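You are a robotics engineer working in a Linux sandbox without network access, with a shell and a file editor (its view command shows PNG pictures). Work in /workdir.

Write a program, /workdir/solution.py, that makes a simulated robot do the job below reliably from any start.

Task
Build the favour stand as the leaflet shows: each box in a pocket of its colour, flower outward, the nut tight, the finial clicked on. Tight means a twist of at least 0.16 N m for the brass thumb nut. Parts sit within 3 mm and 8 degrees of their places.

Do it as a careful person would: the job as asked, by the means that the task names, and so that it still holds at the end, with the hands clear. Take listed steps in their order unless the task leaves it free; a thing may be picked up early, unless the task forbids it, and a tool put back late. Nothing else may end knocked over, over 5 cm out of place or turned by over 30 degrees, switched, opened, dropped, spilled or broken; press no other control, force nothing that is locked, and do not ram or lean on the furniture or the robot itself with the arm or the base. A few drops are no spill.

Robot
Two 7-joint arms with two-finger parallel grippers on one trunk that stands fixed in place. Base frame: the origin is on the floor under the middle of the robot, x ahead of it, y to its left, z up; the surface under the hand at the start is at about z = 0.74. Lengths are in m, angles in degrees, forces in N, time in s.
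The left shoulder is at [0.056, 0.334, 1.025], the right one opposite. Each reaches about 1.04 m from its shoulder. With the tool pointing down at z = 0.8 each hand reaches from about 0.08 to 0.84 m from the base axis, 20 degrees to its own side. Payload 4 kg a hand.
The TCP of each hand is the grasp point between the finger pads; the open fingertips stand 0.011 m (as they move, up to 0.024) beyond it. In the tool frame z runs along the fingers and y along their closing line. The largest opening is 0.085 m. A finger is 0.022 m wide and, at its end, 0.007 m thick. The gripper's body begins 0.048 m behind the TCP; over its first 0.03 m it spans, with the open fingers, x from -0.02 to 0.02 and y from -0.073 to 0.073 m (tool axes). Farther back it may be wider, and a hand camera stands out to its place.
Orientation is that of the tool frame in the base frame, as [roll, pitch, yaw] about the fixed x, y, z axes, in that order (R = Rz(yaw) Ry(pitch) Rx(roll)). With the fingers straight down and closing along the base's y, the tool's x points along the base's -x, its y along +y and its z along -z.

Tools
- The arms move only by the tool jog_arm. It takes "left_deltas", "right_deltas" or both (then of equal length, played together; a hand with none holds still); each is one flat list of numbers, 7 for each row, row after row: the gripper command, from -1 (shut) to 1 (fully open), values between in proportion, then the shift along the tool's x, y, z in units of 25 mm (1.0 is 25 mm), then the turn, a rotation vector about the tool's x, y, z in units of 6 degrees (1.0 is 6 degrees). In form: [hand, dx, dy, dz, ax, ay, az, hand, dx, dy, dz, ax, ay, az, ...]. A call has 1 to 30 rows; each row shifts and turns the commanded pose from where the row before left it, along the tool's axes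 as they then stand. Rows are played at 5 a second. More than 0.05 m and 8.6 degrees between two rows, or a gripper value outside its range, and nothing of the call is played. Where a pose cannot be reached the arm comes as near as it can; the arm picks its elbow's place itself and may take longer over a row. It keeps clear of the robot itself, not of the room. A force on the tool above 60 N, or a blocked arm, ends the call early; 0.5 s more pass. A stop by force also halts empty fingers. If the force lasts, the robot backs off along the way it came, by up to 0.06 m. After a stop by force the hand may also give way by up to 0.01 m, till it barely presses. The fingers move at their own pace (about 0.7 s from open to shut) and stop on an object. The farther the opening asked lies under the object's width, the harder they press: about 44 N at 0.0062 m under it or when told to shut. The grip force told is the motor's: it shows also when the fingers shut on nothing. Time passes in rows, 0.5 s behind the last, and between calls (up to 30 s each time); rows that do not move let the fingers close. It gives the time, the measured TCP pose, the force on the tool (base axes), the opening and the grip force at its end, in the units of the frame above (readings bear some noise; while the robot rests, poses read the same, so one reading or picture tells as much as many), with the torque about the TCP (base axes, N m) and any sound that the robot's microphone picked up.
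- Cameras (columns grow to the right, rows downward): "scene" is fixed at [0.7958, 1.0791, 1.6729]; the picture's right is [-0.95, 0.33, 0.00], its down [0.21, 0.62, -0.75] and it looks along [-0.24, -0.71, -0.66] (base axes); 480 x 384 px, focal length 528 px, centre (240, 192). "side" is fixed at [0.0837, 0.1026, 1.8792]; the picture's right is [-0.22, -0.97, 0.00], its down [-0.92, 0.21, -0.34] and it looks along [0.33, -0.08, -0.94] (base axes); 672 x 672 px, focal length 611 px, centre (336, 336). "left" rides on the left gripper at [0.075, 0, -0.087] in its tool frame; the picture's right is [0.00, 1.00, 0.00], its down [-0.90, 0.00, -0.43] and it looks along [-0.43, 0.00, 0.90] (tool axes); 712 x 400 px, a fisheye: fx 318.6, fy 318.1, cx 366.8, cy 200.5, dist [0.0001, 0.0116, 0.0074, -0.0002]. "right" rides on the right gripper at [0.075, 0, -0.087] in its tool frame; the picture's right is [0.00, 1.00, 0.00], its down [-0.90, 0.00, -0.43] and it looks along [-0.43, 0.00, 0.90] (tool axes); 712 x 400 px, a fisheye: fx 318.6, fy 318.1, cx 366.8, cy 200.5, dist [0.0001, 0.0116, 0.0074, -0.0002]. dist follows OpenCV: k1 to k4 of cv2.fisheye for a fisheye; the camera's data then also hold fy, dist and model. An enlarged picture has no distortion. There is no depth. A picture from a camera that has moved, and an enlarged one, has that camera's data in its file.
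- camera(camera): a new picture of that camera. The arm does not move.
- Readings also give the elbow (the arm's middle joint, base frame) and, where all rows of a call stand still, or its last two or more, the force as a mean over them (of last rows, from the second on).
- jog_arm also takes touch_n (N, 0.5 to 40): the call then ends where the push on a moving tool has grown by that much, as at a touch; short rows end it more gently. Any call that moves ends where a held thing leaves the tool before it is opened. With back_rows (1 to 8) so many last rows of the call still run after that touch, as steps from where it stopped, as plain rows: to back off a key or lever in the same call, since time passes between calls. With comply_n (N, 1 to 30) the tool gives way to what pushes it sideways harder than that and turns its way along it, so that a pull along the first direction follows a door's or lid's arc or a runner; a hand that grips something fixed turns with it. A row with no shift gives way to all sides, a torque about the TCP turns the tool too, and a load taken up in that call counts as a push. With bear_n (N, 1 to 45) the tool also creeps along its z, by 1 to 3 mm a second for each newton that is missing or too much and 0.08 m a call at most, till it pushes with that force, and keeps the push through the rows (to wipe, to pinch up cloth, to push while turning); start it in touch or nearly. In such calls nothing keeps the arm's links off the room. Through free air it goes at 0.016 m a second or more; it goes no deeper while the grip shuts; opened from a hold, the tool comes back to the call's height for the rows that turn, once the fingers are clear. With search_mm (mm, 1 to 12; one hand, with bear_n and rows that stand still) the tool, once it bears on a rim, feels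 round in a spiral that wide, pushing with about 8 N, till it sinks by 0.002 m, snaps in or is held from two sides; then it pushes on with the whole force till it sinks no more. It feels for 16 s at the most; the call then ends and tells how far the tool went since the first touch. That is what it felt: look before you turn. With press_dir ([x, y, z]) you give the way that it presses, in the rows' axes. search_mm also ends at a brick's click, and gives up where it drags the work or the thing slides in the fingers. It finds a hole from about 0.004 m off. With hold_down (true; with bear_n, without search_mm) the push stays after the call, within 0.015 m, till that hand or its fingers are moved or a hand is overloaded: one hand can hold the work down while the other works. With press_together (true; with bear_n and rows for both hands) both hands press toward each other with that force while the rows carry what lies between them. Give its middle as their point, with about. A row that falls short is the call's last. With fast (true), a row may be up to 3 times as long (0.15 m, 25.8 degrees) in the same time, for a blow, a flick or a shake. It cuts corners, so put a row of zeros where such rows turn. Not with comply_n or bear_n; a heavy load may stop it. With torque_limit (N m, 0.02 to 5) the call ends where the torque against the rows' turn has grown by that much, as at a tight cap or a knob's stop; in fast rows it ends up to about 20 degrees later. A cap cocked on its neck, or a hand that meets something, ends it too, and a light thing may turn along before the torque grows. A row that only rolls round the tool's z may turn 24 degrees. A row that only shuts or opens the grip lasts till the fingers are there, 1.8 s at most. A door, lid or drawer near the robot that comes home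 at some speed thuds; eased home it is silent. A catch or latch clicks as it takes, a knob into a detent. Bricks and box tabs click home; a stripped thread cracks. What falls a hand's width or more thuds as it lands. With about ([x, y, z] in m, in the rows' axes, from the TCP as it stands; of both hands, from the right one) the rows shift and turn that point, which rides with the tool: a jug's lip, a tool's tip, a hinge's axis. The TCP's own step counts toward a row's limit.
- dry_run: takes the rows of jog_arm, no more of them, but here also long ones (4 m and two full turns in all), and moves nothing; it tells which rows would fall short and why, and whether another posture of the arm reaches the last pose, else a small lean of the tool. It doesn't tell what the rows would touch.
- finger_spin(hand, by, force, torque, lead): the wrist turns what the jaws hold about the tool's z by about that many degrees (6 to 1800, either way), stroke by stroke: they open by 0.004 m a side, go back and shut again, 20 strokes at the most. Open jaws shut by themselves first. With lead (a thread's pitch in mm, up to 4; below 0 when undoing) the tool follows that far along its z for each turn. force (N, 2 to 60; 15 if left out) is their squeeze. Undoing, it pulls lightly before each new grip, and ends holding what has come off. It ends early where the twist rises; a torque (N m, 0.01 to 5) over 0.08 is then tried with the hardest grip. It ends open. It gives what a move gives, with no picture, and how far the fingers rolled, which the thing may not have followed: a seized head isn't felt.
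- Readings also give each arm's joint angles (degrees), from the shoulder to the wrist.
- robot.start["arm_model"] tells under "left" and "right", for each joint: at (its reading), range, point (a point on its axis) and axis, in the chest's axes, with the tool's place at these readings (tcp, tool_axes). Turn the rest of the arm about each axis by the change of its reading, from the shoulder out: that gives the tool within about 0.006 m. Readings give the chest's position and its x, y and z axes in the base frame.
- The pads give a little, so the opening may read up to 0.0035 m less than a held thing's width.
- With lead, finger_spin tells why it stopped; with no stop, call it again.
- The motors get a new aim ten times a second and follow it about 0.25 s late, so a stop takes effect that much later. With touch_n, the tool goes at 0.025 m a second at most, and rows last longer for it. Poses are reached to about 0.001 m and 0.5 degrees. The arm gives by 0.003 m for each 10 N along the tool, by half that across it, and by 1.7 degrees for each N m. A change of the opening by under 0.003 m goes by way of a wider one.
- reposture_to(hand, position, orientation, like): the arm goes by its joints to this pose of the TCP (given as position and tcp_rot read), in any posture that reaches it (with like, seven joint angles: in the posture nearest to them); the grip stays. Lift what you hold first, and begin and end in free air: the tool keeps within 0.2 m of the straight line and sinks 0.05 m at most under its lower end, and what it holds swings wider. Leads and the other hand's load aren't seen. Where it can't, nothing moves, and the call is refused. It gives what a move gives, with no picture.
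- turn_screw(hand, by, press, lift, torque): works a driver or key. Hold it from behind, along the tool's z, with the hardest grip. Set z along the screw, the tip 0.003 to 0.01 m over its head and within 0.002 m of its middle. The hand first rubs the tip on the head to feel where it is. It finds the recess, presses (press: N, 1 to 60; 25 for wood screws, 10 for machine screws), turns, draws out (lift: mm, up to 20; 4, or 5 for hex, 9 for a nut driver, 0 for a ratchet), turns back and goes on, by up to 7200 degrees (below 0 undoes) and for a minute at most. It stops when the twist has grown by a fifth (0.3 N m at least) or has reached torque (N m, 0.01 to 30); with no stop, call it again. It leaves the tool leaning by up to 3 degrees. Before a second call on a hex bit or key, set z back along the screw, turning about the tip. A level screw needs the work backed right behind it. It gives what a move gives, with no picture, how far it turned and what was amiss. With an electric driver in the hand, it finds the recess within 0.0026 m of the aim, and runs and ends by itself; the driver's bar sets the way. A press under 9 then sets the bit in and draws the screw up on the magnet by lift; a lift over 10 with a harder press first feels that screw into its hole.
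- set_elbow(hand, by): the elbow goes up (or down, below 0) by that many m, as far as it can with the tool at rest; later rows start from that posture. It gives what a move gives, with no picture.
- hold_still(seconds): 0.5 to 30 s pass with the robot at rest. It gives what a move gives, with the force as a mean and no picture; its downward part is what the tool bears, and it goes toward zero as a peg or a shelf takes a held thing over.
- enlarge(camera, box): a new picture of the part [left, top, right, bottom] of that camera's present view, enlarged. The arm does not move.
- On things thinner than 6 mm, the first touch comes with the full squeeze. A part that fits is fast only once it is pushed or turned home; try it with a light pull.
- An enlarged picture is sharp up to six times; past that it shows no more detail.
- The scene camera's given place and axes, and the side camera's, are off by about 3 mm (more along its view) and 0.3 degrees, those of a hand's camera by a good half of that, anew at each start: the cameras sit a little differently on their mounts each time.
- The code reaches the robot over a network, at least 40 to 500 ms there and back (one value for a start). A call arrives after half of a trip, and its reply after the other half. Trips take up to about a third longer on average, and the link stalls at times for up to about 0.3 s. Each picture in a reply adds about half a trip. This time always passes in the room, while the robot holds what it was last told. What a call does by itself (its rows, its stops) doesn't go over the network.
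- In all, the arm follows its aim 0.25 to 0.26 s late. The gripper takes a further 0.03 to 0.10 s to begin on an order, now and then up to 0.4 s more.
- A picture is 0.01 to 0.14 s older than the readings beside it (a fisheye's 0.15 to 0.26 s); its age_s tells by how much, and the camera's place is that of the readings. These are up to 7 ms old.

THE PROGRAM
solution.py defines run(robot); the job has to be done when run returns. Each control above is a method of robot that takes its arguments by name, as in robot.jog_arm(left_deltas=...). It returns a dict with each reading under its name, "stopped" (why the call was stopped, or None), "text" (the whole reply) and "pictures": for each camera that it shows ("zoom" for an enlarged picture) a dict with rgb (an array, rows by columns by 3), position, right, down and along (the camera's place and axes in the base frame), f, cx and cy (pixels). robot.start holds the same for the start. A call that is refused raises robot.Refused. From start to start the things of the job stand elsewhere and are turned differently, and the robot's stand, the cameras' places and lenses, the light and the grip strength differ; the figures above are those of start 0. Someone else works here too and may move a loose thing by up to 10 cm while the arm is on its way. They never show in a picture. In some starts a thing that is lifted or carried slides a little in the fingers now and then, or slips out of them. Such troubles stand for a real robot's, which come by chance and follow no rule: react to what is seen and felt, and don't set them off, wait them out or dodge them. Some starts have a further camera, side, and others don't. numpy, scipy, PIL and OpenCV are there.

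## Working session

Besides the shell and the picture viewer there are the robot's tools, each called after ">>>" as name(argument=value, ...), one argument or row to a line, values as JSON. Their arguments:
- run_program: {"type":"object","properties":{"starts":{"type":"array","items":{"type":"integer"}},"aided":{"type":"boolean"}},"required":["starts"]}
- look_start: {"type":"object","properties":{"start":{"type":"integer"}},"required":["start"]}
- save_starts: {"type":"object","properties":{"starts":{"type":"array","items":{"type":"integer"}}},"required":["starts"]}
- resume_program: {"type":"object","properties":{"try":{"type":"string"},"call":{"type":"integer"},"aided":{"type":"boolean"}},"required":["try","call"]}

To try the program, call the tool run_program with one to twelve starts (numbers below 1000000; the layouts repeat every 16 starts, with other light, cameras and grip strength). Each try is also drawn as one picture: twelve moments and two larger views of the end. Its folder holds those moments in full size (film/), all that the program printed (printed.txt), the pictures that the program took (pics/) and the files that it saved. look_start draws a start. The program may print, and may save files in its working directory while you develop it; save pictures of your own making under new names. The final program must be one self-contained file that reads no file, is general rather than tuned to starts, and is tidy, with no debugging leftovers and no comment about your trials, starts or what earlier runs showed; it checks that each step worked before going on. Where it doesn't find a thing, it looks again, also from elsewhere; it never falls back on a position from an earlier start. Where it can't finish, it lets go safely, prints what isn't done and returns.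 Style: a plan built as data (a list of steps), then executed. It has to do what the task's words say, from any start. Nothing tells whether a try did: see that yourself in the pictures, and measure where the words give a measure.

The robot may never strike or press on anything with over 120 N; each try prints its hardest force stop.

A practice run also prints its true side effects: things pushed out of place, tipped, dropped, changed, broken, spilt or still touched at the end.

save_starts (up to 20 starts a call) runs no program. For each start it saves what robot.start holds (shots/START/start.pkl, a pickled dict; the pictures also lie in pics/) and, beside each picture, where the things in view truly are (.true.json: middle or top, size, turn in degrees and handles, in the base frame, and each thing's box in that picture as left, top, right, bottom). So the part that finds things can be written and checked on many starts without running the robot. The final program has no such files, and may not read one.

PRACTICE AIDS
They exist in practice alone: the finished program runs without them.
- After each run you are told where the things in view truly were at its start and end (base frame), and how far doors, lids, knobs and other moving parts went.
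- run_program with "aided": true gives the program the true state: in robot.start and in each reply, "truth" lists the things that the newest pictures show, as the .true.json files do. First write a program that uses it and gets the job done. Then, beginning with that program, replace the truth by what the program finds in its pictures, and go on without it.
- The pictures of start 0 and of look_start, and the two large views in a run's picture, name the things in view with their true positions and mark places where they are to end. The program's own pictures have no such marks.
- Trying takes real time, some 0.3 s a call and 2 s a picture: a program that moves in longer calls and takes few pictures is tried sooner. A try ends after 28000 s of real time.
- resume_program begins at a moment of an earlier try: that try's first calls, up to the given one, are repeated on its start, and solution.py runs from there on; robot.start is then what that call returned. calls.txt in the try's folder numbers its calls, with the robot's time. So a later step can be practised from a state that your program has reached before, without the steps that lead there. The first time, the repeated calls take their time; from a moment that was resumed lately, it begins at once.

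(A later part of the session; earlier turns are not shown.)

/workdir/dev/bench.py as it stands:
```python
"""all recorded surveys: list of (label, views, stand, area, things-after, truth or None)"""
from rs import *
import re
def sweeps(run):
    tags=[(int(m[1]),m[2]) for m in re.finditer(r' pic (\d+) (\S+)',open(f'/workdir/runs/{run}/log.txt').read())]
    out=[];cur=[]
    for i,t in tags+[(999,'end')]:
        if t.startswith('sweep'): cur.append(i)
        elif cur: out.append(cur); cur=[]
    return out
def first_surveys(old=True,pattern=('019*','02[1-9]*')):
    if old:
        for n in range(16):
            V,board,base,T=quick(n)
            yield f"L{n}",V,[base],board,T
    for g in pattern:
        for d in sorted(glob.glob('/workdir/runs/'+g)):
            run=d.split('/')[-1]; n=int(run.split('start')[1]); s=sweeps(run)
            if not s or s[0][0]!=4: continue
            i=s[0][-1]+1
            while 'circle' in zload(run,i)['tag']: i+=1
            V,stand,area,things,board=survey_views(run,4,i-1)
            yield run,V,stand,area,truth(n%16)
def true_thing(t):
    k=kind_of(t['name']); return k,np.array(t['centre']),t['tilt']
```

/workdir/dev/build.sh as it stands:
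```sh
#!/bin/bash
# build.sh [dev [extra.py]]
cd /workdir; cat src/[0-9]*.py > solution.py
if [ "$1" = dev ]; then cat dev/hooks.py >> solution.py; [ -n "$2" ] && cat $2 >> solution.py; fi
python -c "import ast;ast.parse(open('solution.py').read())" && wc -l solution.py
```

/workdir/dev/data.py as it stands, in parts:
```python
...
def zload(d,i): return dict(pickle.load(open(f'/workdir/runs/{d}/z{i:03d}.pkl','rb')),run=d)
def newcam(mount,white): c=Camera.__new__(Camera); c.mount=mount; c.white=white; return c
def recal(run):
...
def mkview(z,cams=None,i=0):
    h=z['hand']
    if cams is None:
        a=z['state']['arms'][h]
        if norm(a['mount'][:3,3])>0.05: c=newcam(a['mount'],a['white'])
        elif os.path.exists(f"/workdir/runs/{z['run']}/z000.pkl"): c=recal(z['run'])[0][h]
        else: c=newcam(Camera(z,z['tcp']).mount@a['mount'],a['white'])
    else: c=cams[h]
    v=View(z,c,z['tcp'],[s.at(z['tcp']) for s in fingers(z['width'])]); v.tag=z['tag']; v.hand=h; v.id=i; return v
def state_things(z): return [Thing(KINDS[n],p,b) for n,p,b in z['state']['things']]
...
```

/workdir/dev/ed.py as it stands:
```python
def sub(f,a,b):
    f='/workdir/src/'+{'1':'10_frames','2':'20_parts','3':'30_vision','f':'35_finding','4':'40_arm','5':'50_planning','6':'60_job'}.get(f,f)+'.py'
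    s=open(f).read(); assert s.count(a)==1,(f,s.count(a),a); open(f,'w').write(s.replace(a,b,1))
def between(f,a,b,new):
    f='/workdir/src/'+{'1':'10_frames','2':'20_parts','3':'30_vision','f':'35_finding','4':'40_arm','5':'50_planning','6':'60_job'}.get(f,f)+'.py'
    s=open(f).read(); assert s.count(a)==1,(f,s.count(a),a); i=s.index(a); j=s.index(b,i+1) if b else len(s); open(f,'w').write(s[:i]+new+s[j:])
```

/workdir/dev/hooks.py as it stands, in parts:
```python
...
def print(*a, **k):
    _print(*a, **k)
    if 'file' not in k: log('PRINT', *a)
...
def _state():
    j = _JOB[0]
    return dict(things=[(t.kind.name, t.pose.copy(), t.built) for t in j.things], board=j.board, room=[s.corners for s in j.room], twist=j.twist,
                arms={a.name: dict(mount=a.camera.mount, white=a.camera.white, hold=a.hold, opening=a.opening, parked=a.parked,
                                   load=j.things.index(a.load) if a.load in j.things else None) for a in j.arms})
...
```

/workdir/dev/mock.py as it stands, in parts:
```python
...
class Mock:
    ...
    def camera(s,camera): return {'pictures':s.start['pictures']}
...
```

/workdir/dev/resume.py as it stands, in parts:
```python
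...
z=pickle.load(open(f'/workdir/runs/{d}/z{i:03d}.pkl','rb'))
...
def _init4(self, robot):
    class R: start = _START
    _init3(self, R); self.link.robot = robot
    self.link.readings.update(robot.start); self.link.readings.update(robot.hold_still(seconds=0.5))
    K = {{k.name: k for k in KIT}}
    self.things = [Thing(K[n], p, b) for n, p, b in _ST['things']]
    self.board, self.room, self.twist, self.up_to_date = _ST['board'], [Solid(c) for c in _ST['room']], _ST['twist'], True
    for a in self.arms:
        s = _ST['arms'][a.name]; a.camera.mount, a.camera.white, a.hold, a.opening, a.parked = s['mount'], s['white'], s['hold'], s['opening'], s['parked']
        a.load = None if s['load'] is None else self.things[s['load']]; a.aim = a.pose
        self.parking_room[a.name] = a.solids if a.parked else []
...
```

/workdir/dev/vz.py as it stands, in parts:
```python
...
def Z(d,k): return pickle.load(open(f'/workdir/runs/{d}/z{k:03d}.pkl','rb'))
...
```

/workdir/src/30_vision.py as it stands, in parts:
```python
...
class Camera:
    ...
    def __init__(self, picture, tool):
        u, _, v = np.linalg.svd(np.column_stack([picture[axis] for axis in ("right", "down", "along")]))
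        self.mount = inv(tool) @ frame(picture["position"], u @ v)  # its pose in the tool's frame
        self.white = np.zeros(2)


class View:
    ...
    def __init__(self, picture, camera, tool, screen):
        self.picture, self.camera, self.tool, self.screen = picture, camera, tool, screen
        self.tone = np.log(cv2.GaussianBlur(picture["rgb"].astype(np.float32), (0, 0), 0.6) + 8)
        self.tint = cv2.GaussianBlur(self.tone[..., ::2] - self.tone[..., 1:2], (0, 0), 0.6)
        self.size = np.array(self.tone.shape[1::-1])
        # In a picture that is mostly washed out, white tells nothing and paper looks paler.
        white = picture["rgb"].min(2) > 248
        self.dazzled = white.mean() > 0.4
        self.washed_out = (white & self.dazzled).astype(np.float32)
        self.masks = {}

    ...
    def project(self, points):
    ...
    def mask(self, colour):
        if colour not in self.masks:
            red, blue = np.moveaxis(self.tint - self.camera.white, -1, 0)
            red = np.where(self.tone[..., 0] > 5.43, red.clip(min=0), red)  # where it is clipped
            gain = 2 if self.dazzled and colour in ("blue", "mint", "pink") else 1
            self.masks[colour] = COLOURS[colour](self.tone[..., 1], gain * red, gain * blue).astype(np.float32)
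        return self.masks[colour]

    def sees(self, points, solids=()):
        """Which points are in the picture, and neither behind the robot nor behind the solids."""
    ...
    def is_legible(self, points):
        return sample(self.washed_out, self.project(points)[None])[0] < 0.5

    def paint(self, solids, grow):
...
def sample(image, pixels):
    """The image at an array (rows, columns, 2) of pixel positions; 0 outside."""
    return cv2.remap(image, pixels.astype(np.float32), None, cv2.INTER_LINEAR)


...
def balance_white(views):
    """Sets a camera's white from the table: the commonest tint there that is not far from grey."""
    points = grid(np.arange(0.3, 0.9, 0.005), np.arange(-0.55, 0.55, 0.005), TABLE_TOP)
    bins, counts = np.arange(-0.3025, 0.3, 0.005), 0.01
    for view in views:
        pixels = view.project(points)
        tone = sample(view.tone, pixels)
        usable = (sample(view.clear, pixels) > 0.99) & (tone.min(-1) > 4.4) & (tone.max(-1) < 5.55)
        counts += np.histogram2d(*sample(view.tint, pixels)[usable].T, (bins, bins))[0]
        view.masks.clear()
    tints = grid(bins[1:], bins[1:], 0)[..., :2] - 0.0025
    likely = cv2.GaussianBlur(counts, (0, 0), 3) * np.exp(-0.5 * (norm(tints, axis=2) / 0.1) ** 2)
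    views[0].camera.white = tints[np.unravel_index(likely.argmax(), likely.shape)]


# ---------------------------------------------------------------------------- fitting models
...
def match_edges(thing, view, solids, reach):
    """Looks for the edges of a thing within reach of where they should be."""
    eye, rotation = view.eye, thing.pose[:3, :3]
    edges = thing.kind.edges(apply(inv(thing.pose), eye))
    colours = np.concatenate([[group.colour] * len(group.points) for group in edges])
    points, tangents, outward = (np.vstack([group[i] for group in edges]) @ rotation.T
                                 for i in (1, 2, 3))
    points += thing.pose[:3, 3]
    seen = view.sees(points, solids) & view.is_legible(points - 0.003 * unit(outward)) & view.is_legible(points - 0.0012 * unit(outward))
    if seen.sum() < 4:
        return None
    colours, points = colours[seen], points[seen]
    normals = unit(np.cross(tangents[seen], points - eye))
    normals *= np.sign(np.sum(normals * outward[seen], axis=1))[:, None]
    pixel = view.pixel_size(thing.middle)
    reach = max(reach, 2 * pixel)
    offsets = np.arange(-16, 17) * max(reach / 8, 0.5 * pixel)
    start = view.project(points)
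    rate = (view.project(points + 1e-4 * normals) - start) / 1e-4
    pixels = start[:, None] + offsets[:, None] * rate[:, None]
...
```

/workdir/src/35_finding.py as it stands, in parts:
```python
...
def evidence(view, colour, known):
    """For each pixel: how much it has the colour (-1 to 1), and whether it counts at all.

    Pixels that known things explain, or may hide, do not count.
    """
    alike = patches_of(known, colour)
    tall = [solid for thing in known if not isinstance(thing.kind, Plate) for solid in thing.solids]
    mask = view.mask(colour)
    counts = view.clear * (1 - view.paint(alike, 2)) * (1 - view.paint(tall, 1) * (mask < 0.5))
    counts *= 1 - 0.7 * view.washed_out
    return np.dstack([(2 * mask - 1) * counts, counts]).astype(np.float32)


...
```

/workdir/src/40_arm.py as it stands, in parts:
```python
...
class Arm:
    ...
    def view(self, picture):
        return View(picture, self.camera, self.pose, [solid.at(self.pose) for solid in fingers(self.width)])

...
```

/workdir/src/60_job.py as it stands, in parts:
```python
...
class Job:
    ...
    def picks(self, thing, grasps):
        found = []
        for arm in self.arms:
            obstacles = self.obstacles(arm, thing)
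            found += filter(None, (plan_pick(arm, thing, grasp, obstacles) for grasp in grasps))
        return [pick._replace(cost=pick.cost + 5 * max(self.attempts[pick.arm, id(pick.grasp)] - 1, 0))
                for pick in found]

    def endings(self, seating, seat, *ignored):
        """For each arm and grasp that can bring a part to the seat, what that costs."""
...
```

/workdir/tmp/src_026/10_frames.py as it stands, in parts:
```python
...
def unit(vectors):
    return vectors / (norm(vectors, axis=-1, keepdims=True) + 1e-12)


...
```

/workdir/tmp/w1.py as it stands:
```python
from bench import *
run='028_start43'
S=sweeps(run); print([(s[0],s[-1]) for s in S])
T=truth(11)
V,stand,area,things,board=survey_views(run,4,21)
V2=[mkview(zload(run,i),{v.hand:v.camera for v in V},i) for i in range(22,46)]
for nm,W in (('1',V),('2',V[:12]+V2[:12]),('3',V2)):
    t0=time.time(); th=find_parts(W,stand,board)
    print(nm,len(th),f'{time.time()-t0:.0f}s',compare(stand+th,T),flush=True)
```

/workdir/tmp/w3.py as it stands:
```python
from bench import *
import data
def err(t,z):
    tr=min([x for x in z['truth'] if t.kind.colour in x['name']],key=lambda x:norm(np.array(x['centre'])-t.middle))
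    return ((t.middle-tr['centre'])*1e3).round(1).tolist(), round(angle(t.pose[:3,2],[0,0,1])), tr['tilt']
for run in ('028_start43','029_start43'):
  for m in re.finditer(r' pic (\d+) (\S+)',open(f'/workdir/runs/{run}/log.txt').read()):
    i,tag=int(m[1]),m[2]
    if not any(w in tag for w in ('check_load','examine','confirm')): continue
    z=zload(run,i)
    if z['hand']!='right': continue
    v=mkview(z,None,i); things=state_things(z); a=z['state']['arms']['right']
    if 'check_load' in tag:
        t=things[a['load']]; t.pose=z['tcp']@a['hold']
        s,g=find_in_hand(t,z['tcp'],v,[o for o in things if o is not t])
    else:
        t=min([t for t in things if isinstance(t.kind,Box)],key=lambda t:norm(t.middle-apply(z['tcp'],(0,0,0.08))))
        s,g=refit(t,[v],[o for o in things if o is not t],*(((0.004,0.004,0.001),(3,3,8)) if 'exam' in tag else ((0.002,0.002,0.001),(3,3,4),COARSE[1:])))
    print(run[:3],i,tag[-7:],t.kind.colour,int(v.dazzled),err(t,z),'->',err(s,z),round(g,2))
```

```bash
cd /workdir; cat > tmp/e1.py <<'E'
from ed import *
sub('3','''        self.white = np.zeros(2)
''','''        self.white = np.zeros(2)
        self.dazzled = False  # if so, paper looks paler than it is, and plain white tells nothing
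''')
between('3','''        # In a picture that is mostly washed out''','''        self.masks = {}''','''        self.clipped = (picture["rgb"].min(2) > 248).astype(np.float32)
''')
sub('3','if self.dazzled and colour','if self.camera.dazzled and colour')
sub('3','''        return sample(self.washed_out, self.project(points)[None])[0] < 0.5
''','''        return self.camera.dazzled * sample(self.clipped, self.project(points)[None])[0] < 0.5
''')
sub('3','''    seen = view.sees(points, solids) & view.is_legible(points - 0.003 * unit(outward)) & view.is_legible(points - 0.0012 * unit(outward))
''','''    seen = view.sees(points, solids)
    for depth in (0.0012, 0.003):
        seen &= view.is_legible(points - depth * unit(outward))
''')
sub('3','''    views[0].camera.white = tints[np.unravel_index(likely.argmax(), likely.shape)]
''','''    views[0].camera.white = tints[np.unravel_index(likely.argmax(), likely.shape)]
    views[0].camera.dazzled = np.mean([view.clipped.mean() for view in views]) > 0.35
''')
sub('f','counts *= 1 - 0.7 * view.washed_out','counts *= 1 - 0.7 * view.camera.dazzled * view.clipped')
sub('6','''            obstacles = self.obstacles(arm, thing)
            found += filter(None, (plan_pick(arm, thing, grasp, obstacles) for grasp in grasps))
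        return [pick._replace(cost=pick.cost + 5 * max(self.attempts[pick.arm, id(pick.grasp)] - 1, 0))
                for pick in found]
''','''            obstacles = self.obstacles(arm, thing)
            for pick in filter(None, (plan_pick(arm, thing, grasp, obstacles) for grasp in grasps)):
                failures = max(self.attempts[arm, id(pick.grasp)] - 1, 0)
                found.append(pick._replace(cost=pick.cost + 5 * failures + 10 * arm.camera.dazzled))
        return found
''')
E
PYTHONPATH=dev dev/py tmp/e1.py
sed -i 's/c.white=white; return c/c.white=white; c.dazzled=False; return c/' dev/data.py
sed -i "s/    v=View(z,c,z\['tcp'\],\[s.at/    if z.get('run','').endswith('start43') and h=='right': c.dazzled=True\n    if z.get('state') and 'dazzled' in z['state']['arms'][h]: c.dazzled=z['state']['arms'][h]['dazzled']\n&/" dev/data.py
sed -i 's/white=a.camera.white, /white=a.camera.white, dazzled=a.camera.dazzled, /' dev/hooks.py
sed -i "s/        a.load = None if s\['load'\]/        a.camera.dazzled = s.get('dazzled', False)\n&/" dev/resume.py
sed -i 's/int(v.dazzled)/int(v.camera.dazzled)/' tmp/w3.py; dev/py tmp/w3.py | cut -c1-120 | grep -E "mint|46"; dev/py tmp/w1.py
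cat > tmp/x2.py <<'E'
from bench import *
for d in sorted(glob.glob('/workdir/runs/02[7-9]*')):
    run=d.split('/')[-1]; Z=[zload(run,i) for i in range(16)]
    print(run,[round(float(np.mean([(z['rgb'].min(2)>248).mean() for z in Z[4:] if z['hand']==h])),2) for h in ('left','right')],end='; ')
E
dev/py tmp/x2.py
```

```text
028 46 examine blue 1 ([-0.3, 1.2, -0.1], 0, 0) -> ([1.4, 0.1, -0.3], 2, 0) 1.0
029 42 examine mint 1 ([-0.4, 0.3, -0.2], 0, 0) -> ([-1.1, 1.0, -0.4], 4, 0) 0.78
029 44 ck_load mint 1 ([0.4, 0.4, -0.5], 0, 0) -> ([0.0, 0.1, 1.5], 7, 0) 1.0
029 45 confirm mint 1 ([-4.5, -3.3, -3.0], 0, 10) -> ([-4.5, -3.3, -3.0], 0, 10) 0.0
029 58 examine mint 1 ([0.7, -2.4, -2.3], 13, 10) -> ([0.7, -2.4, -2.3], 13, 10) 0.0
029 71 examine mint 1 ([1.2, -2.9, -2.4], 14, 10) -> ([1.2, -2.9, -2.4], 14, 10) 0.0
029 73 ck_load mint 1 ([1.2, 0.7, -4.7], 0, 1) -> ([1.2, 0.7, -1.9], 7, 1) 0.92
029 74 confirm mint 1 ([-5.3, -4.1, -1.1], 0, 12) -> ([-6.0, -5.5, -1.0], 2, 12) 0.0
029 87 examine mint 1 ([0.9, -1.0, -2.2], 13, 12) -> ([0.9, -1.0, -2.2], 13, 12) 0.0
029 88 examine mint 1 ([2.0, -4.1, -2.3], 8, 12) -> ([0.2, -0.6, -2.0], 7, 12) 0.88
029 89 examine mint 1 ([0.6, 0.1, -2.0], 6, 12) -> ([0.7, 0.7, -1.8], 6, 12) 0.94
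029 91 ck_load mint 1 ([0.7, -0.1, -1.7], 0, 6) -> ([0.9, 0.3, -2.9], 5, 6) 1.0
029 92 ck_load mint 1 ([-0.4, 0.3, -2.8], 0, 2) -> ([-0.4, -0.1, -2.4], 1, 2) 1.0
[(4, 15), (22, 45), (47, 82), (84, 119), (121, 156), (162, 197), (199, 234), (236, 271)]
1 17 19s ['nut [ 0.392  -0.2641  0.755 ] t0', 'finial [ 0.3468 -0.204   0.7632] t0']
2 16 31s ['MISS long pillar [ 0.73  -0.557  0.777]', 'MISS short collar [ 0.305 -0.517  0.76 ]', 'nut [ 0.392  -0.264   0.7549] t0', 'finial [ 0.3469 -0.2038  0.7632] t0', 'short collar [ 0.7295 -0.5577  0.7599] t0']
3 17 31s ['nut [ 0.3919 -0.264   0.7549] t0', 'finial [ 0.347  -0.2037  0.7632] t0']
027_start49 [0.0, 0.14]; 027_start50 [0.03, 0.04]; 027_start54 [0.0, 0.0]; 027_start56 [0.13, 0.01]; 027_start58 [0.15, 0.06]; 027_start62 [0.08, 0.02]; 028_start1005 [0.35, 0.01]; 028_start1008 [0.0, 0.01]; 028_start1042 [0.25, 0.01]; 028_start1059 [0.07, 0.0]; 028_start1077 [0.01, 0.0]; 028_start43 [0.01, 0.71]; 029_start1060 [0.02, 0.0]; 029_start1063 [0.0, 0.03]; 029_start1065 [0.01, 0.07]; 029_start1068 [0.0, 0.0]; 029_start1071 [0.0, 0.01]; 029_start43 [0.01, 0.71]; 
```

```bash
cd /workdir; sed -i 's/for view in views\]) > 0.35/for view in views]) > 0.45/' src/30_vision.py; dev/build.sh dev
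```

```text
2125 solution.py
```

>>> run_program(
  starts=[43,1048,1034,1021,1006,1009],
  aided=true,
)

```text
start 43: the program ran to its end; ended at 578 s after 237 calls; force stops 0; side effects: none; picture: runs/030_start43/film.png
truly, at the start (base frame, m): favour stand base middle [0.587, -0.158, 0.838], turned -10.0 degrees; upper tier middle [0.56, -0.43, 0.761], turned -90.0 degrees; long pillar middle [0.729, -0.558, 0.777], turned -64.0 degrees; short collar middle [0.305, -0.517, 0.76], turned 38.0 degrees; small blue favour box middle [0.65, 0.174, 0.771], turned 111.0 degrees; small mint favour box middle [0.636, 0.295, 0.768], turned 148.0 degrees; small blue favour box middle [0.342, -0.079, 0.771], turned 113.0 degrees; small mint favour box middle [0.38, 0.123, 0.771], turned -148.0 degrees; small blue favour box middle [0.376, 0.301, 0.768], turned -138.0 degrees; small mint favour box middle [0.339, 0.191, 0.771], turned -63.0 degrees; small blue favour box middle [0.52, 0.065, 0.771], turned 175.0 degrees; small mint favour box middle [0.454, 0.347, 0.763], turned -40.0 degrees; small pink favour box middle [0.525, 0.138, 0.771], turned 5.0 degrees; small pink favour box middle [0.733, -0.346, 0.763], turned 175.0 degrees; small pink favour box middle [0.525, -0.619, 0.768], turned -105.0 degrees; small pink favour box middle [0.38, -0.399, 0.771], turned 26.0 degrees
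truly, at the end (base frame, m): favour stand base middle [0.587, -0.158, 0.838], turned -10.0 degrees; upper tier middle [0.56, -0.43, 0.761], turned -90.0 degrees; long pillar middle [0.729, -0.558, 0.777], turned -64.0 degrees; short collar middle [0.305, -0.517, 0.76], turned 38.0 degrees; small blue favour box middle [0.485, -0.141, 0.785], turned -99.0 degrees; small mint favour box middle [0.636, 0.295, 0.768], turned 148.0 degrees; small blue favour box middle [0.57, -0.26, 0.785], turned -10.0 degrees; small mint favour box middle [0.671, -0.097, 0.785], turned 125.0 degrees; small blue favour box middle [0.605, -0.057, 0.785], turned 170.0 degrees; small mint favour box middle [0.339, 0.191, 0.771], turned -63.0 degrees; small blue favour box middle [0.689, -0.176, 0.785], turned 80.0 degrees; small mint favour box middle [0.454, 0.347, 0.763], turned -40.0 degrees; small pink favour box middle [0.525, 0.138, 0.771], turned 5.0 degrees; small pink favour box middle [0.733, -0.346, 0.763], turned 175.0 degrees; small pink favour box middle [0.525, -0.62, 0.768], turned -104.0 degrees; small pink favour box middle [0.38, -0.399, 0.771], turned 27.0 degrees
Looking again: a mint box is not where it was.
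Looking again: the mint box does not sit in its place.
Looking again: a mint box is not where it was.
Looking again: a mint box is not where it was.
Not done: four mint boxes in the mint pockets; the long pillar on the rod; the upper tier on the rod; the short collar on the rod; the nut on the stud; the nut tight; four pink boxes in the pink pockets; the finial clicked on; a last look, and the hands clear.

start 1048: the program ran to its end; ended at 884 s after 383 calls; force stops 0; side effects: none; picture: runs/030_start1048/film.png
truly, at the start (base frame, m): favour stand base middle [0.657, -0.096, 0.838], turned 85.0 degrees; upper tier middle [0.593, -0.369, 0.761], turned -90.0 degrees; long pillar middle [0.383, -0.608, 0.777], turned 42.0 degrees; short collar middle [0.434, -0.488, 0.768], turned 20.0 degrees; small blue favour box middle [0.651, 0.103, 0.771], turned -144.0 degrees; small mint favour box middle [0.597, 0.212, 0.771], turned -177.0 degrees; small blue favour box middle [0.712, 0.255, 0.77], turned -118.0 degrees; small mint favour box middle [0.39, 0.003, 0.771], turned 145.0 degrees; small blue favour box middle [0.569, 0.32, 0.771], turned -70.0 degrees; small mint favour box middle [0.585, 0.396, 0.763], turned -105.0 degrees; small blue favour box middle [0.492, 0.149, 0.771], turned -39.0 degrees; small mint favour box middle [0.403, 0.2, 0.771], turned -21.0 degrees; small pink favour box middle [0.376, -0.08, 0.769], turned 105.0 degrees; small pink favour box middle [0.802, -0.468, 0.763], turned -110.0 degrees; small pink favour box middle [0.64, -0.541, 0.771], turned -100.0 degrees; small pink favour box middle [0.486, -0.573, 0.767], turned -147.0 degrees
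truly, at the end (base frame, m): favour stand base middle [0.657, -0.096, 0.838], turned 85.0 degrees; upper tier middle [0.593, -0.369, 0.761], turned -90.0 degrees; long pillar middle [0.438, -0.604, 0.756], turned -1.0 degrees; short collar middle [0.433, 0.05, 0.768], turned -122.0 degrees; small blue favour box middle [0.667, 0.008, 0.785], turned 175.0 degrees; small mint favour box middle [0.591, -0.017, 0.785], turned -140.0 degrees; small blue favour box middle [0.648, -0.198, 0.785], turned -5.0 degrees; small mint favour box middle [0.736, -0.029, 0.785], turned 130.0 degrees; small blue favour box middle [0.555, -0.086, 0.785], turned -95.0 degrees; small mint favour box middle [0.578, -0.161, 0.785], turned -50.0 degrees; small blue favour box middle [0.759, -0.105, 0.785], turned 85.0 degrees; small mint favour box middle [0.723, -0.174, 0.785], turned 40.0 degrees; small pink favour box middle [0.376, -0.08, 0.769], turned 105.0 degrees; small pink favour box middle [0.802, -0.468, 0.763], turned -110.0 degrees; small pink favour box middle [0.64, -0.541, 0.771], turned -100.0 degrees; small pink favour box middle [0.486, -0.573, 0.767], turned -147.0 degrees
Looking again: the blue box did not go in.
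Looking again: the long pillar has left the fingers.
Looking again: no way was found to bring the long pillar to its place.
Looking again: no way was found to bring the long pillar to its place.
Looking again: no way was found to bring the long pillar to its place.
Not done: the long pillar on the rod; the upper tier on the rod; the short collar on the rod; the nut on the stud; the nut tight; four pink boxes in the pink pockets; the finial clicked on; a last look, and the hands clear.

start 1034: the program ran to its end; ended at 1311 s after 483 calls; force stops 0; side effects: none; picture: runs/030_start1034/film.png
truly, at the start (base frame, m): favour stand base middle [0.465, -0.11, 0.838], turned -90.0 degrees; upper tier middle [0.585, -0.38, 0.761], turned 145.0 degrees; long pillar middle [0.529, -0.598, 0.756], turned -174.0 degrees; short collar middle [0.302, -0.564, 0.764], turned 180.0 degrees; small blue favour box middle [0.516, 0.291, 0.771], turned 80.0 degrees; small mint favour box middle [0.319, 0.278, 0.771], turned -121.0 degrees; small blue favour box middle [0.617, 0.126, 0.768], turned 92.0 degrees; small mint favour box middle [0.276, -0.112, 0.769], turned -27.0 degrees; small blue favour box middle [0.416, 0.347, 0.768], turned -52.0 degrees; small mint favour box middle [0.588, 0.313, 0.771], turned 18.0 degrees; small blue favour box middle [0.448, 0.152, 0.771], turned 41.0 degrees; small mint favour box middle [0.262, 0.159, 0.767], turned -66.0 degrees; small pink favour box middle [0.274, 0.083, 0.769], turned -111.0 degrees; small pink favour box middle [0.359, -0.316, 0.771], turned -71.0 degrees; small pink favour box middle [0.586, -0.613, 0.763], turned -169.0 degrees; small pink favour box middle [0.267, -0.386, 0.768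], turned -61.0 degrees
truly, at the end (base frame, m): favour stand base middle [0.465, -0.11, 0.838], turned -90.0 degrees; upper tier middle [0.465, -0.11, 0.85], turned -179.0 degrees; long pillar middle [0.465, -0.11, 0.799], turned 170.0 degrees; short collar middle [0.466, -0.11, 0.883], turned -97.0 degrees; small blue favour box middle [0.465, -0.213, 0.785], turned 0.0 degrees; small mint favour box middle [0.392, -0.183, 0.785], turned -45.0 degrees; small blue favour box middle [0.465, -0.007, 0.785], turned 180.0 degrees; small mint favour box middle [0.392, -0.037, 0.785], turned -135.0 degrees; small blue favour box middle [0.362, -0.109, 0.785], turned -90.0 degrees; small mint favour box middle [0.538, -0.037, 0.785], turned 135.0 degrees; small blue favour box middle [0.568, -0.11, 0.785], turned 90.0 degrees; small mint favour box middle [0.538, -0.183, 0.785], turned 45.0 degrees; small pink favour box middle [0.521, -0.109, 0.866], turned 90.0 degrees; small pink favour box middle [0.465, -0.165, 0.866], turned 1.0 degrees; small pink favour box middle [0.465, -0.055, 0.866], turned -179.0 degrees; small pink favour box middle [0.41, -0.111, 0.866], turned -89.0 degrees
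Looking again: the blue box has left the fingers.
Looking again: the blue box has left the fingers.
The nut holds a twist of 0.23 N m.
The favour stand is built.

start 1021: the program ran to its end; ended at 909 s after 382 calls; force stops 0; side effects: none; picture: runs/030_start1021/film.png
truly, at the start (base frame, m): favour stand base middle [0.515, 0.09, 0.838], turned -90.0 degrees; upper tier middle [0.622, -0.174, 0.761], turned -116.0 degrees; long pillar middle [0.514, -0.4, 0.755], turned 1.0 degrees; short collar middle [0.474, -0.228, 0.768], turned 53.0 degrees; small blue favour box middle [0.484, 0.407, 0.771], turned -63.0 degrees; small mint favour box middle [0.766, 0.41, 0.763], turned -142.0 degrees; small blue favour box middle [0.719, 0.251, 0.763], turned 71.0 degrees; small mint favour box middle [0.336, 0.41, 0.771], turned 92.0 degrees; small blue favour box middle [0.543, 0.478, 0.771], turned 0.0 degrees; small mint favour box middle [0.496, 0.324, 0.771], turned 107.0 degrees; small blue favour box middle [0.581, 0.384, 0.771], turned 97.0 degrees; small mint favour box middle [0.413, 0.261, 0.771], turned -170.0 degrees; small pink favour box middle [0.605, 0.279, 0.771], turned 126.0 degrees; small pink favour box middle [0.32, -0.297, 0.768], turned 108.0 degrees; small pink favour box middle [0.321, -0.161, 0.768], turned 165.0 degrees; small pink favour box middle [0.387, -0.32, 0.771], turned -96.0 degrees
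truly, at the end (base frame, m): favour stand base middle [0.515, 0.09, 0.838], turned -90.0 degrees; upper tier middle [0.515, 0.091, 0.85], turned -90.0 degrees; long pillar middle [0.516, 0.09, 0.799], turned 105.0 degrees; short collar middle [0.516, 0.09, 0.883], turned 29.0 degrees; small blue favour box middle [0.516, 0.193, 0.785], turned 180.0 degrees; small mint favour box middle [0.589, 0.163, 0.785], turned 135.0 degrees; small blue favour box middle [0.516, -0.013, 0.785], turned 0.0 degrees; small mint favour box middle [0.443, 0.017, 0.785], turned -45.0 degrees; small blue favour box middle [0.618, 0.091, 0.785], turned 90.0 degrees; small mint favour box middle [0.588, 0.018, 0.785], turned 45.0 degrees; small blue favour box middle [0.412, 0.09, 0.785], turned -90.0 degrees; small mint favour box middle [0.443, 0.164, 0.785], turned -135.0 degrees; small pink favour box middle [0.46, 0.091, 0.866], turned -90.0 degrees; small pink favour box middle [0.515, 0.035, 0.866], turned -1.0 degrees; small pink favour box middle [0.571, 0.09, 0.866], turned 90.0 degrees; small pink favour box middle [0.516, 0.147, 0.866], turned 180.0 degrees
The nut holds a twist of 0.22 N m.
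The favour stand is built.

start 1006: the program ran to its end; ended at 1001 s after 395 calls; force stops 0; side effects: none; picture: runs/030_start1006/film.png
truly, at the start (base frame, m): favour stand base middle [0.465, -0.11, 0.838], turned -90.0 degrees; upper tier middle [0.614, -0.42, 0.76], turned 13.0 degrees; long pillar middle [0.376, -0.468, 0.785], turned 117.0 degrees; short collar middle [0.692, -0.19, 0.76], turned -78.0 degrees; small blue favour box middle [0.647, -0.082, 0.763], turned -75.0 degrees; small mint favour box middle [0.433, 0.114, 0.771], turned -162.0 degrees; small blue favour box middle [0.547, 0.343, 0.769], turned 174.0 degrees; small mint favour box middle [0.694, 0.24, 0.763], turned 158.0 degrees; small blue favour box middle [0.328, 0.07, 0.771], turned 5.0 degrees; small mint favour box middle [0.273, 0.322, 0.769], turned -173.0 degrees; small blue favour box middle [0.628, 0.316, 0.767], turned 8.0 degrees; small mint favour box middle [0.573, 0.101, 0.771], turned -95.0 degrees; small pink favour box middle [0.717, 0.001, 0.763], turned -169.0 degrees; small pink favour box middle [0.455, -0.574, 0.767], turned -12.0 degrees; small pink favour box middle [0.26, -0.301, 0.763], turned -89.0 degrees; small pink favour box middle [0.566, -0.575, 0.767], turned 28.0 degrees
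truly, at the end (base frame, m): favour stand base middle [0.465, -0.11, 0.838], turned -90.0 degrees; upper tier middle [0.466, -0.11, 0.85], turned 90.0 degrees; long pillar middle [0.466, -0.109, 0.799], turned -141.0 degrees; short collar middle [0.465, -0.109, 0.883], turned -43.0 degrees; small blue favour box middle [0.361, -0.109, 0.785], turned -90.0 degrees; small mint favour box middle [0.539, -0.182, 0.785], turned 45.0 degrees; small blue favour box middle [0.466, -0.212, 0.785], turned 0.0 degrees; small mint favour box middle [0.393, -0.038, 0.785], turned -135.0 degrees; small blue favour box middle [0.569, -0.109, 0.785], turned 90.0 degrees; small mint favour box middle [0.392, -0.183, 0.785], turned -45.0 degrees; small blue favour box middle [0.464, -0.006, 0.785], turned -180.0 degrees; small mint favour box middle [0.538, -0.036, 0.785], turned 135.0 degrees; small pink favour box middle [0.466, -0.166, 0.866], turned -1.0 degrees; small pink favour box middle [0.409, -0.109, 0.866], turned -90.0 degrees; small pink favour box middle [0.522, -0.109, 0.866], turned 90.0 degrees; small pink favour box middle [0.466, -0.053, 0.866], turned 180.0 degrees
The nut holds a twist of 0.22 N m.
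The favour stand is built.

start 1009: the program ran to its end; ended at 964 s after 392 calls; force stops 0; side effects: none; picture: runs/030_start1009/film.png
truly, at the start (base frame, m): favour stand base middle [0.415, -0.06, 0.838], turned -90.0 degrees; upper tier middle [0.56, -0.313, 0.761], turned -91.0 degrees; long pillar middle [0.494, -0.587, 0.777], turned 124.0 degrees; short collar middle [0.217, -0.457, 0.764], turned 98.0 degrees; small blue favour box middle [0.628, 0.208, 0.763], turned -88.0 degrees; small mint favour box middle [0.414, 0.192, 0.771], turned -26.0 degrees; small blue favour box middle [0.224, 0.345, 0.769], turned 32.0 degrees; small mint favour box middle [0.412, 0.251, 0.771], turned 10.0 degrees; small blue favour box middle [0.562, 0.284, 0.77], turned 138.0 degrees; small mint favour box middle [0.272, 0.204, 0.771], turned -44.0 degrees; small blue favour box middle [0.359, 0.319, 0.771], turned -159.0 degrees; small mint favour box middle [0.218, 0.087, 0.767], turned 87.0 degrees; small pink favour box middle [0.395, 0.419, 0.763], turned 49.0 degrees; small pink favour box middle [0.224, -0.358, 0.769], turned -7.0 degrees; small pink favour box middle [0.219, -0.122, 0.768], turned 121.0 degrees; small pink favour box middle [0.324, -0.282, 0.771], turned 30.0 degrees
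truly, at the end (base frame, m): favour stand base middle [0.415, -0.06, 0.838], turned -90.0 degrees; upper tier middle [0.415, -0.06, 0.85], turned 0.0 degrees; long pillar middle [0.415, -0.06, 0.799], turned -84.0 degrees; short collar middle [0.415, -0.06, 0.883], turned -109.0 degrees; small blue favour box middle [0.518, -0.061, 0.785], turned 90.0 degrees; small mint favour box middle [0.487, 0.013, 0.785], turned 135.0 degrees; small blue favour box middle [0.312, -0.059, 0.785], turned -90.0 degrees; small mint favour box middle [0.342, -0.133, 0.785], turned -45.0 degrees; small blue favour box middle [0.415, 0.043, 0.785], turned -180.0 degrees; small mint favour box middle [0.342, 0.013, 0.785], turned -135.0 degrees; small blue favour box middle [0.415, -0.163, 0.785], turned 0.0 degrees; small mint favour box middle [0.488, -0.133, 0.785], turned 45.0 degrees; small pink favour box middle [0.416, -0.004, 0.866], turned 180.0 degrees; small pink favour box middle [0.414, -0.115, 0.866], turned -1.0 degrees; small pink favour box middle [0.359, -0.059, 0.866], turned -90.0 degrees; small pink favour box middle [0.472, -0.061, 0.866], turned 89.0 degrees
The nut holds a twist of 0.26 N m.
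The favour stand is built.
```

```bash
cd /workdir; grep -E "CHOOSE|PRINT|LOWER.*False|SET_AS" runs/030_start1048/log.txt | cut -c1-170 | tail -22; grep FOUND runs/030_start1048/log.txt | tail -1; grep -E " pic " runs/030_start1048/log.txt | tail -42 | awk '{printf "%s:%s ", $3,$4}'; cat src/50_planning.py
```

```text
222 LOWER cpu 0.0 False err [0.16, -0.46, 6.15]
233 LOWER cpu 0.0 False err [-0.16, -0.25, 6.26]
245 LOWER cpu 0.0 False err [0.07, -0.16, 6.33]
248 PRINT Looking again: the blue box did not go in.
274 SET_ASIDE cpu 2.7 
330 CHOOSE cpu 1.0 right blue box[0.4715, 0.0909, 0.7709]t0.0y1 grasp 1 cost 3.3 open 0.062 -> [0.554, -0.086, 0.762] True
378 CHOOSE cpu 0.5 left blue box[0.6511, 0.1039, 0.7709]t0.0y-144 grasp 1 cost 2.3 open 0.062 -> [0.666, 0.007, 0.762] True
409 CHOOSE cpu 0.5 left blue box[0.7129, 0.2558, 0.7697]t15.3y-118 grasp 5 cost 2.3 open 0.062 -> [0.471, 0.09, 0.748] False
435 SET_ASIDE cpu 0.2 
435 CHOOSE cpu 0.4 right blue box[0.4722, 0.0902, 0.7699]t0.3y150 grasp 12 cost 2.9 open 0.062 -> [0.648, -0.198, 0.762] True
472 CHOOSE cpu 1.5 right mint box[0.3899, 0.0038, 0.7709]t0.0y146 grasp 13 cost 3.2 open 0.062 -> [0.736, -0.029, 0.762] True
505 CHOOSE cpu 1.1 right mint box[0.4025, 0.2007, 0.7708]t0.0y-20 grasp 1 cost 2.8 open 0.062 -> [0.723, -0.175, 0.762] True
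536 CHOOSE cpu 0.7 left mint box[0.584, 0.3973, 0.7629]t0.0y-105 grasp 3 cost 2.4 open 0.062 -> [0.578, -0.161, 0.762] True
576 CHOOSE cpu 0.4 left mint box[0.5968, 0.2127, 0.7708]t0.0y-179 grasp 16 cost 2.2 open 0.062 -> [0.591, -0.016, 0.762] True
606 CHOOSE cpu 0.6 right long pillar[0.3831, -0.608, 0.7775]t0.0y90 grasp 0 cost 2.7 open 0.048 -> [0.657, -0.095, 0.762] True
638 PRINT Looking again: the long pillar has left the fingers.
696 CHOOSE cpu 1.2 right short collar[0.4347, -0.4876, 0.768]t0.0y86 grasp 0 cost 2.8 open 0.048 -> [0.433, 0.05, 0.748] False
761 SET_ASIDE cpu 0.3 
761 PRINT Looking again: no way was found to bring the long pillar to its place.
816 PRINT Looking again: no way was found to bring the long pillar to its place.
883 PRINT Looking again: no way was found to bring the long pillar to its place.
883 PRINT Not done: the long pillar on the rod; the upper tier on the rod; the short collar on the rod; the nut on the stud; the nut tight; four pink boxes in the pink po
883 FOUND 9 cpu 15.2 upper tier[0.5932, -0.3683, 0.7615]t0.8y90 nut[0.3479, -0.2905, 0.7471]t0.0y-26 pink box[0.8018, -0.4678, 0.7628]t0.0y-111 pink box[0.6402, -0.5409, 0.7707]t0.0y-101 pink box[0.4858, -0.5726, 0.7672]t9.0y-147 pink box[0.3752, -0.0798, 0.7673]t19.4y107 finial[0.3892, -0.1386, 0.7633]t0.0y89 long pillar[0.4379, -0.6039, 0.756]t90.0y179 short collar[0.4336, 0.0507, 0.7678]t0.0y96
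75:put/confirm 76:put/examine 77:put/examine 78:sweep/snapshot 79:sweep/snapshot 80:sweep/snapshot 81:sweep/snapshot 82:sweep/snapshot 83:sweep/snapshot 84:sweep/snapshot 85:sweep/snapshot 86:sweep/snapshot 87:sweep/snapshot 88:sweep/snapshot 89:sweep/snapshot 90:put/examine 91:put/examine 92:set_aside/check_load 93:sweep/snapshot 94:sweep/snapshot 95:sweep/snapshot 96:sweep/snapshot 97:sweep/snapshot 98:sweep/snapshot 99:sweep/snapshot 100:sweep/snapshot 101:sweep/snapshot 102:sweep/snapshot 103:sweep/snapshot 104:sweep/snapshot 105:sweep/snapshot 106:sweep/snapshot 107:sweep/snapshot 108:sweep/snapshot 109:sweep/snapshot 110:sweep/snapshot 111:sweep/snapshot 112:sweep/snapshot 113:sweep/snapshot 114:sweep/snapshot 115:sweep/snapshot 116:sweep/snapshot # ---------------------------------------------------------------------------- planning

BACK_OFF = shift(z=-0.06)  # along the tool, before a grasp and after letting go
Reach = namedtuple("Reach", "cost pose joints")


def gaps(points, solids, within=0.04):
    """For sets of points (sets, points, 3): how far each set keeps from each solid, up to a limit."""
    middles = (points.min(1) + points.max(1)) / 2
    radii = norm(points - middles[:, None], axis=2).max(1)
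    found = np.full((len(points), len(solids)), within)
    for index, solid in enumerate(solids):
        near = solid.distance(middles) < radii + within
        if near.any():
            found[near, index] = solid.distance(points[near]).min(1).clip(max=within)
    return found


def placed(poses, points):
    return points @ poses[:, :3, :3].transpose(0, 2, 1) + poses[:, None, :3, 3]


def crowding(room, least, ample):
    """The cost of having only so much room to each solid."""
    return np.where(room.min(1) < least, np.inf, 10 * (ramp(-room, -ample, -least) ** 2).sum(1))


def reach(arm, poses, opening, solids, near=None):
    """The best posture in which to arrive at the first pose and glide through the others."""
    options = [arm.postures(pose) for pose in poses]
    if not all(options):
        return None
    joints, elbows, costs = map(np.array, zip(*options))
    cost = np.where(abs(joints - joints[0]).max(axis=(0, 2)) < 50, costs.max(0), np.inf)
    if cost.min() == np.inf:
        return None
    cost += crowding(gaps(placed(np.array(poses), hand_skin(opening)), solids), 0.0015, 0.012).max()
    if cost.min() == np.inf:
        return None
    limbs = np.hstack([arm.limbs(pose, own[:len(SWIVELS)]) for pose, own in zip(poses, elbows)])
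    cost += np.tile(crowding(gaps(limbs, solids, 0.12) - LIMB_RADIUS, 0.012, 0.06), 4)
    cost += abs(joints[0] - (arm.joints if near is None else near)).max(1) / 60
    best = cost.argmin()
    return Reach(cost[best], poses[0], joints[0, best]) if cost[best] < np.inf else None


def cheapest(options):
    return min(filter(None, options), key=lambda option: option.cost, default=None)


def detours(arm, goal):
    """Postures above the way from the present one to the goal."""
    anchors = np.linspace(arm.joints, goal, 3)
    yield from arm.home
    for anchor, pose in zip(anchors, arm.forward(anchors)[0]):
        homeward = unit((arm.shoulder - pose[:3, 3]) * [1, 1, 0])
        for rise, pull in itertools.product((0.05, 0.12, 0.2), (0, 0.07, 0.18)):
            above = frame(homeward * pull + [0, 0, rise]) @ pose
            options = arm.postures(above)
            if options and options[2].min() < np.inf:
                joints, _, cost = options
                yield joints[np.argmin(cost + abs(joints - anchor).max(1) / 10)]


def route(arm, goal, solids):
    """Postures through which the arm gets to the goal with room to spare; the goal comes last."""
    skin, stops = arm.skin, [arm.joints, goal, *detours(arm, goal)]

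    def room_along(path):
        poses, elbows = arm.forward(path)
        hand = gaps(placed(poses, skin), solids).min(1)
        limbs = gaps(arm.limbs(poses, elbows), solids, 0.1).min(1) - LIMB_RADIUS
        return poses[:, :3, 3], np.minimum(hand, limbs)

    ends, room_at_ends = room_along(stops[:2])

    @lru_cache(maxsize=None)
    def is_free(a, b, margin):
        sweep = abs(stops[a] - stops[b]) @ [1, 1, 0.7, 0.7, 0.4, 0.4, 0.15]
        places, room = room_along(np.linspace(stops[a], stops[b], int(sweep / 2) + 3))
        eased = room_at_ends - 0.4 * abs(room_at_ends) + 0.15 * norm(places[:, None] - ends, axis=2)
        return np.all(room >= np.minimum(margin, eased.min(1)))

    def seconds(way):
        return sum(1 + abs(stops[a] - stops[b]).max() / 20 for a, b in zip(way, way[1:]))

    ways = sorted(((0, *between, 1) for count in range(3)
                   for between in itertools.permutations(range(2, len(stops)), count)), key=seconds)
    for margin, way in itertools.product((0.025, 0.01, 0.003), ways):
        legs = list(zip(way, way[1:]))
        if all(is_free(a, b, margin) for a, b in [legs[0], legs[-1], *legs[1:-1]]):
            return [stops[index] for index in way[1:]]
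    raise Surprise(f"the {arm.name} arm has no free way")


# A pick turns the thing's frame by a symmetry, then grasps it with the fingers opened so far.
Pick = namedtuple("Pick", "cost arm thing symmetry grasp opening reach")
Place = namedtuple("Place", "cost target reach")


def plan_pick(arm, thing, grasp, solids):
    kind, options = thing.kind, []
    for flip, yaw in itertools.product(kind.flips, kind.turns):
        tool = thing.pose @ flip @ yaw @ grasp.pose
        if tool[2, 2] > -0.3:
            continue
        for spare, cost in ((0.016, 0), (0.008, 5)):
            opening = round(grasp.width + spare, 3)
            way = reach(arm, [tool @ BACK_OFF, tool, shift(z=0.06) @ tool], opening, solids)
            if way:
                options.append(Pick(way.cost + cost + grasp.cost, arm, thing, flip @ yaw, grasp, opening, way))
                if way.cost < 5:
                    break
    return cheapest(options)


def plan_lay(arm, hold, width, target, solids):
    """A way to lay a held part on the board; the last bit of it is left to touch."""
    return plan_place(arm, hold, width, [shift(z=0.004) @ target], 0.055, solids)


def plan_place(arm, hold, width, targets, rise, solids):
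    """The best of the targets on which to set down, from rise above it, a part held like this."""
    options = []
    for target in targets:
        tool = target @ inv(hold)
        if tool[2, 2] < -0.3:
            poses = [shift(z=rise) @ tool, tool, shift(z=rise / 2) @ tool, tool @ BACK_OFF]
            way = reach(arm, poses, round(width + 0.01, 3), solids)
            options.append(way and Place(way.cost, target, way))
    return cheapest(options)
```

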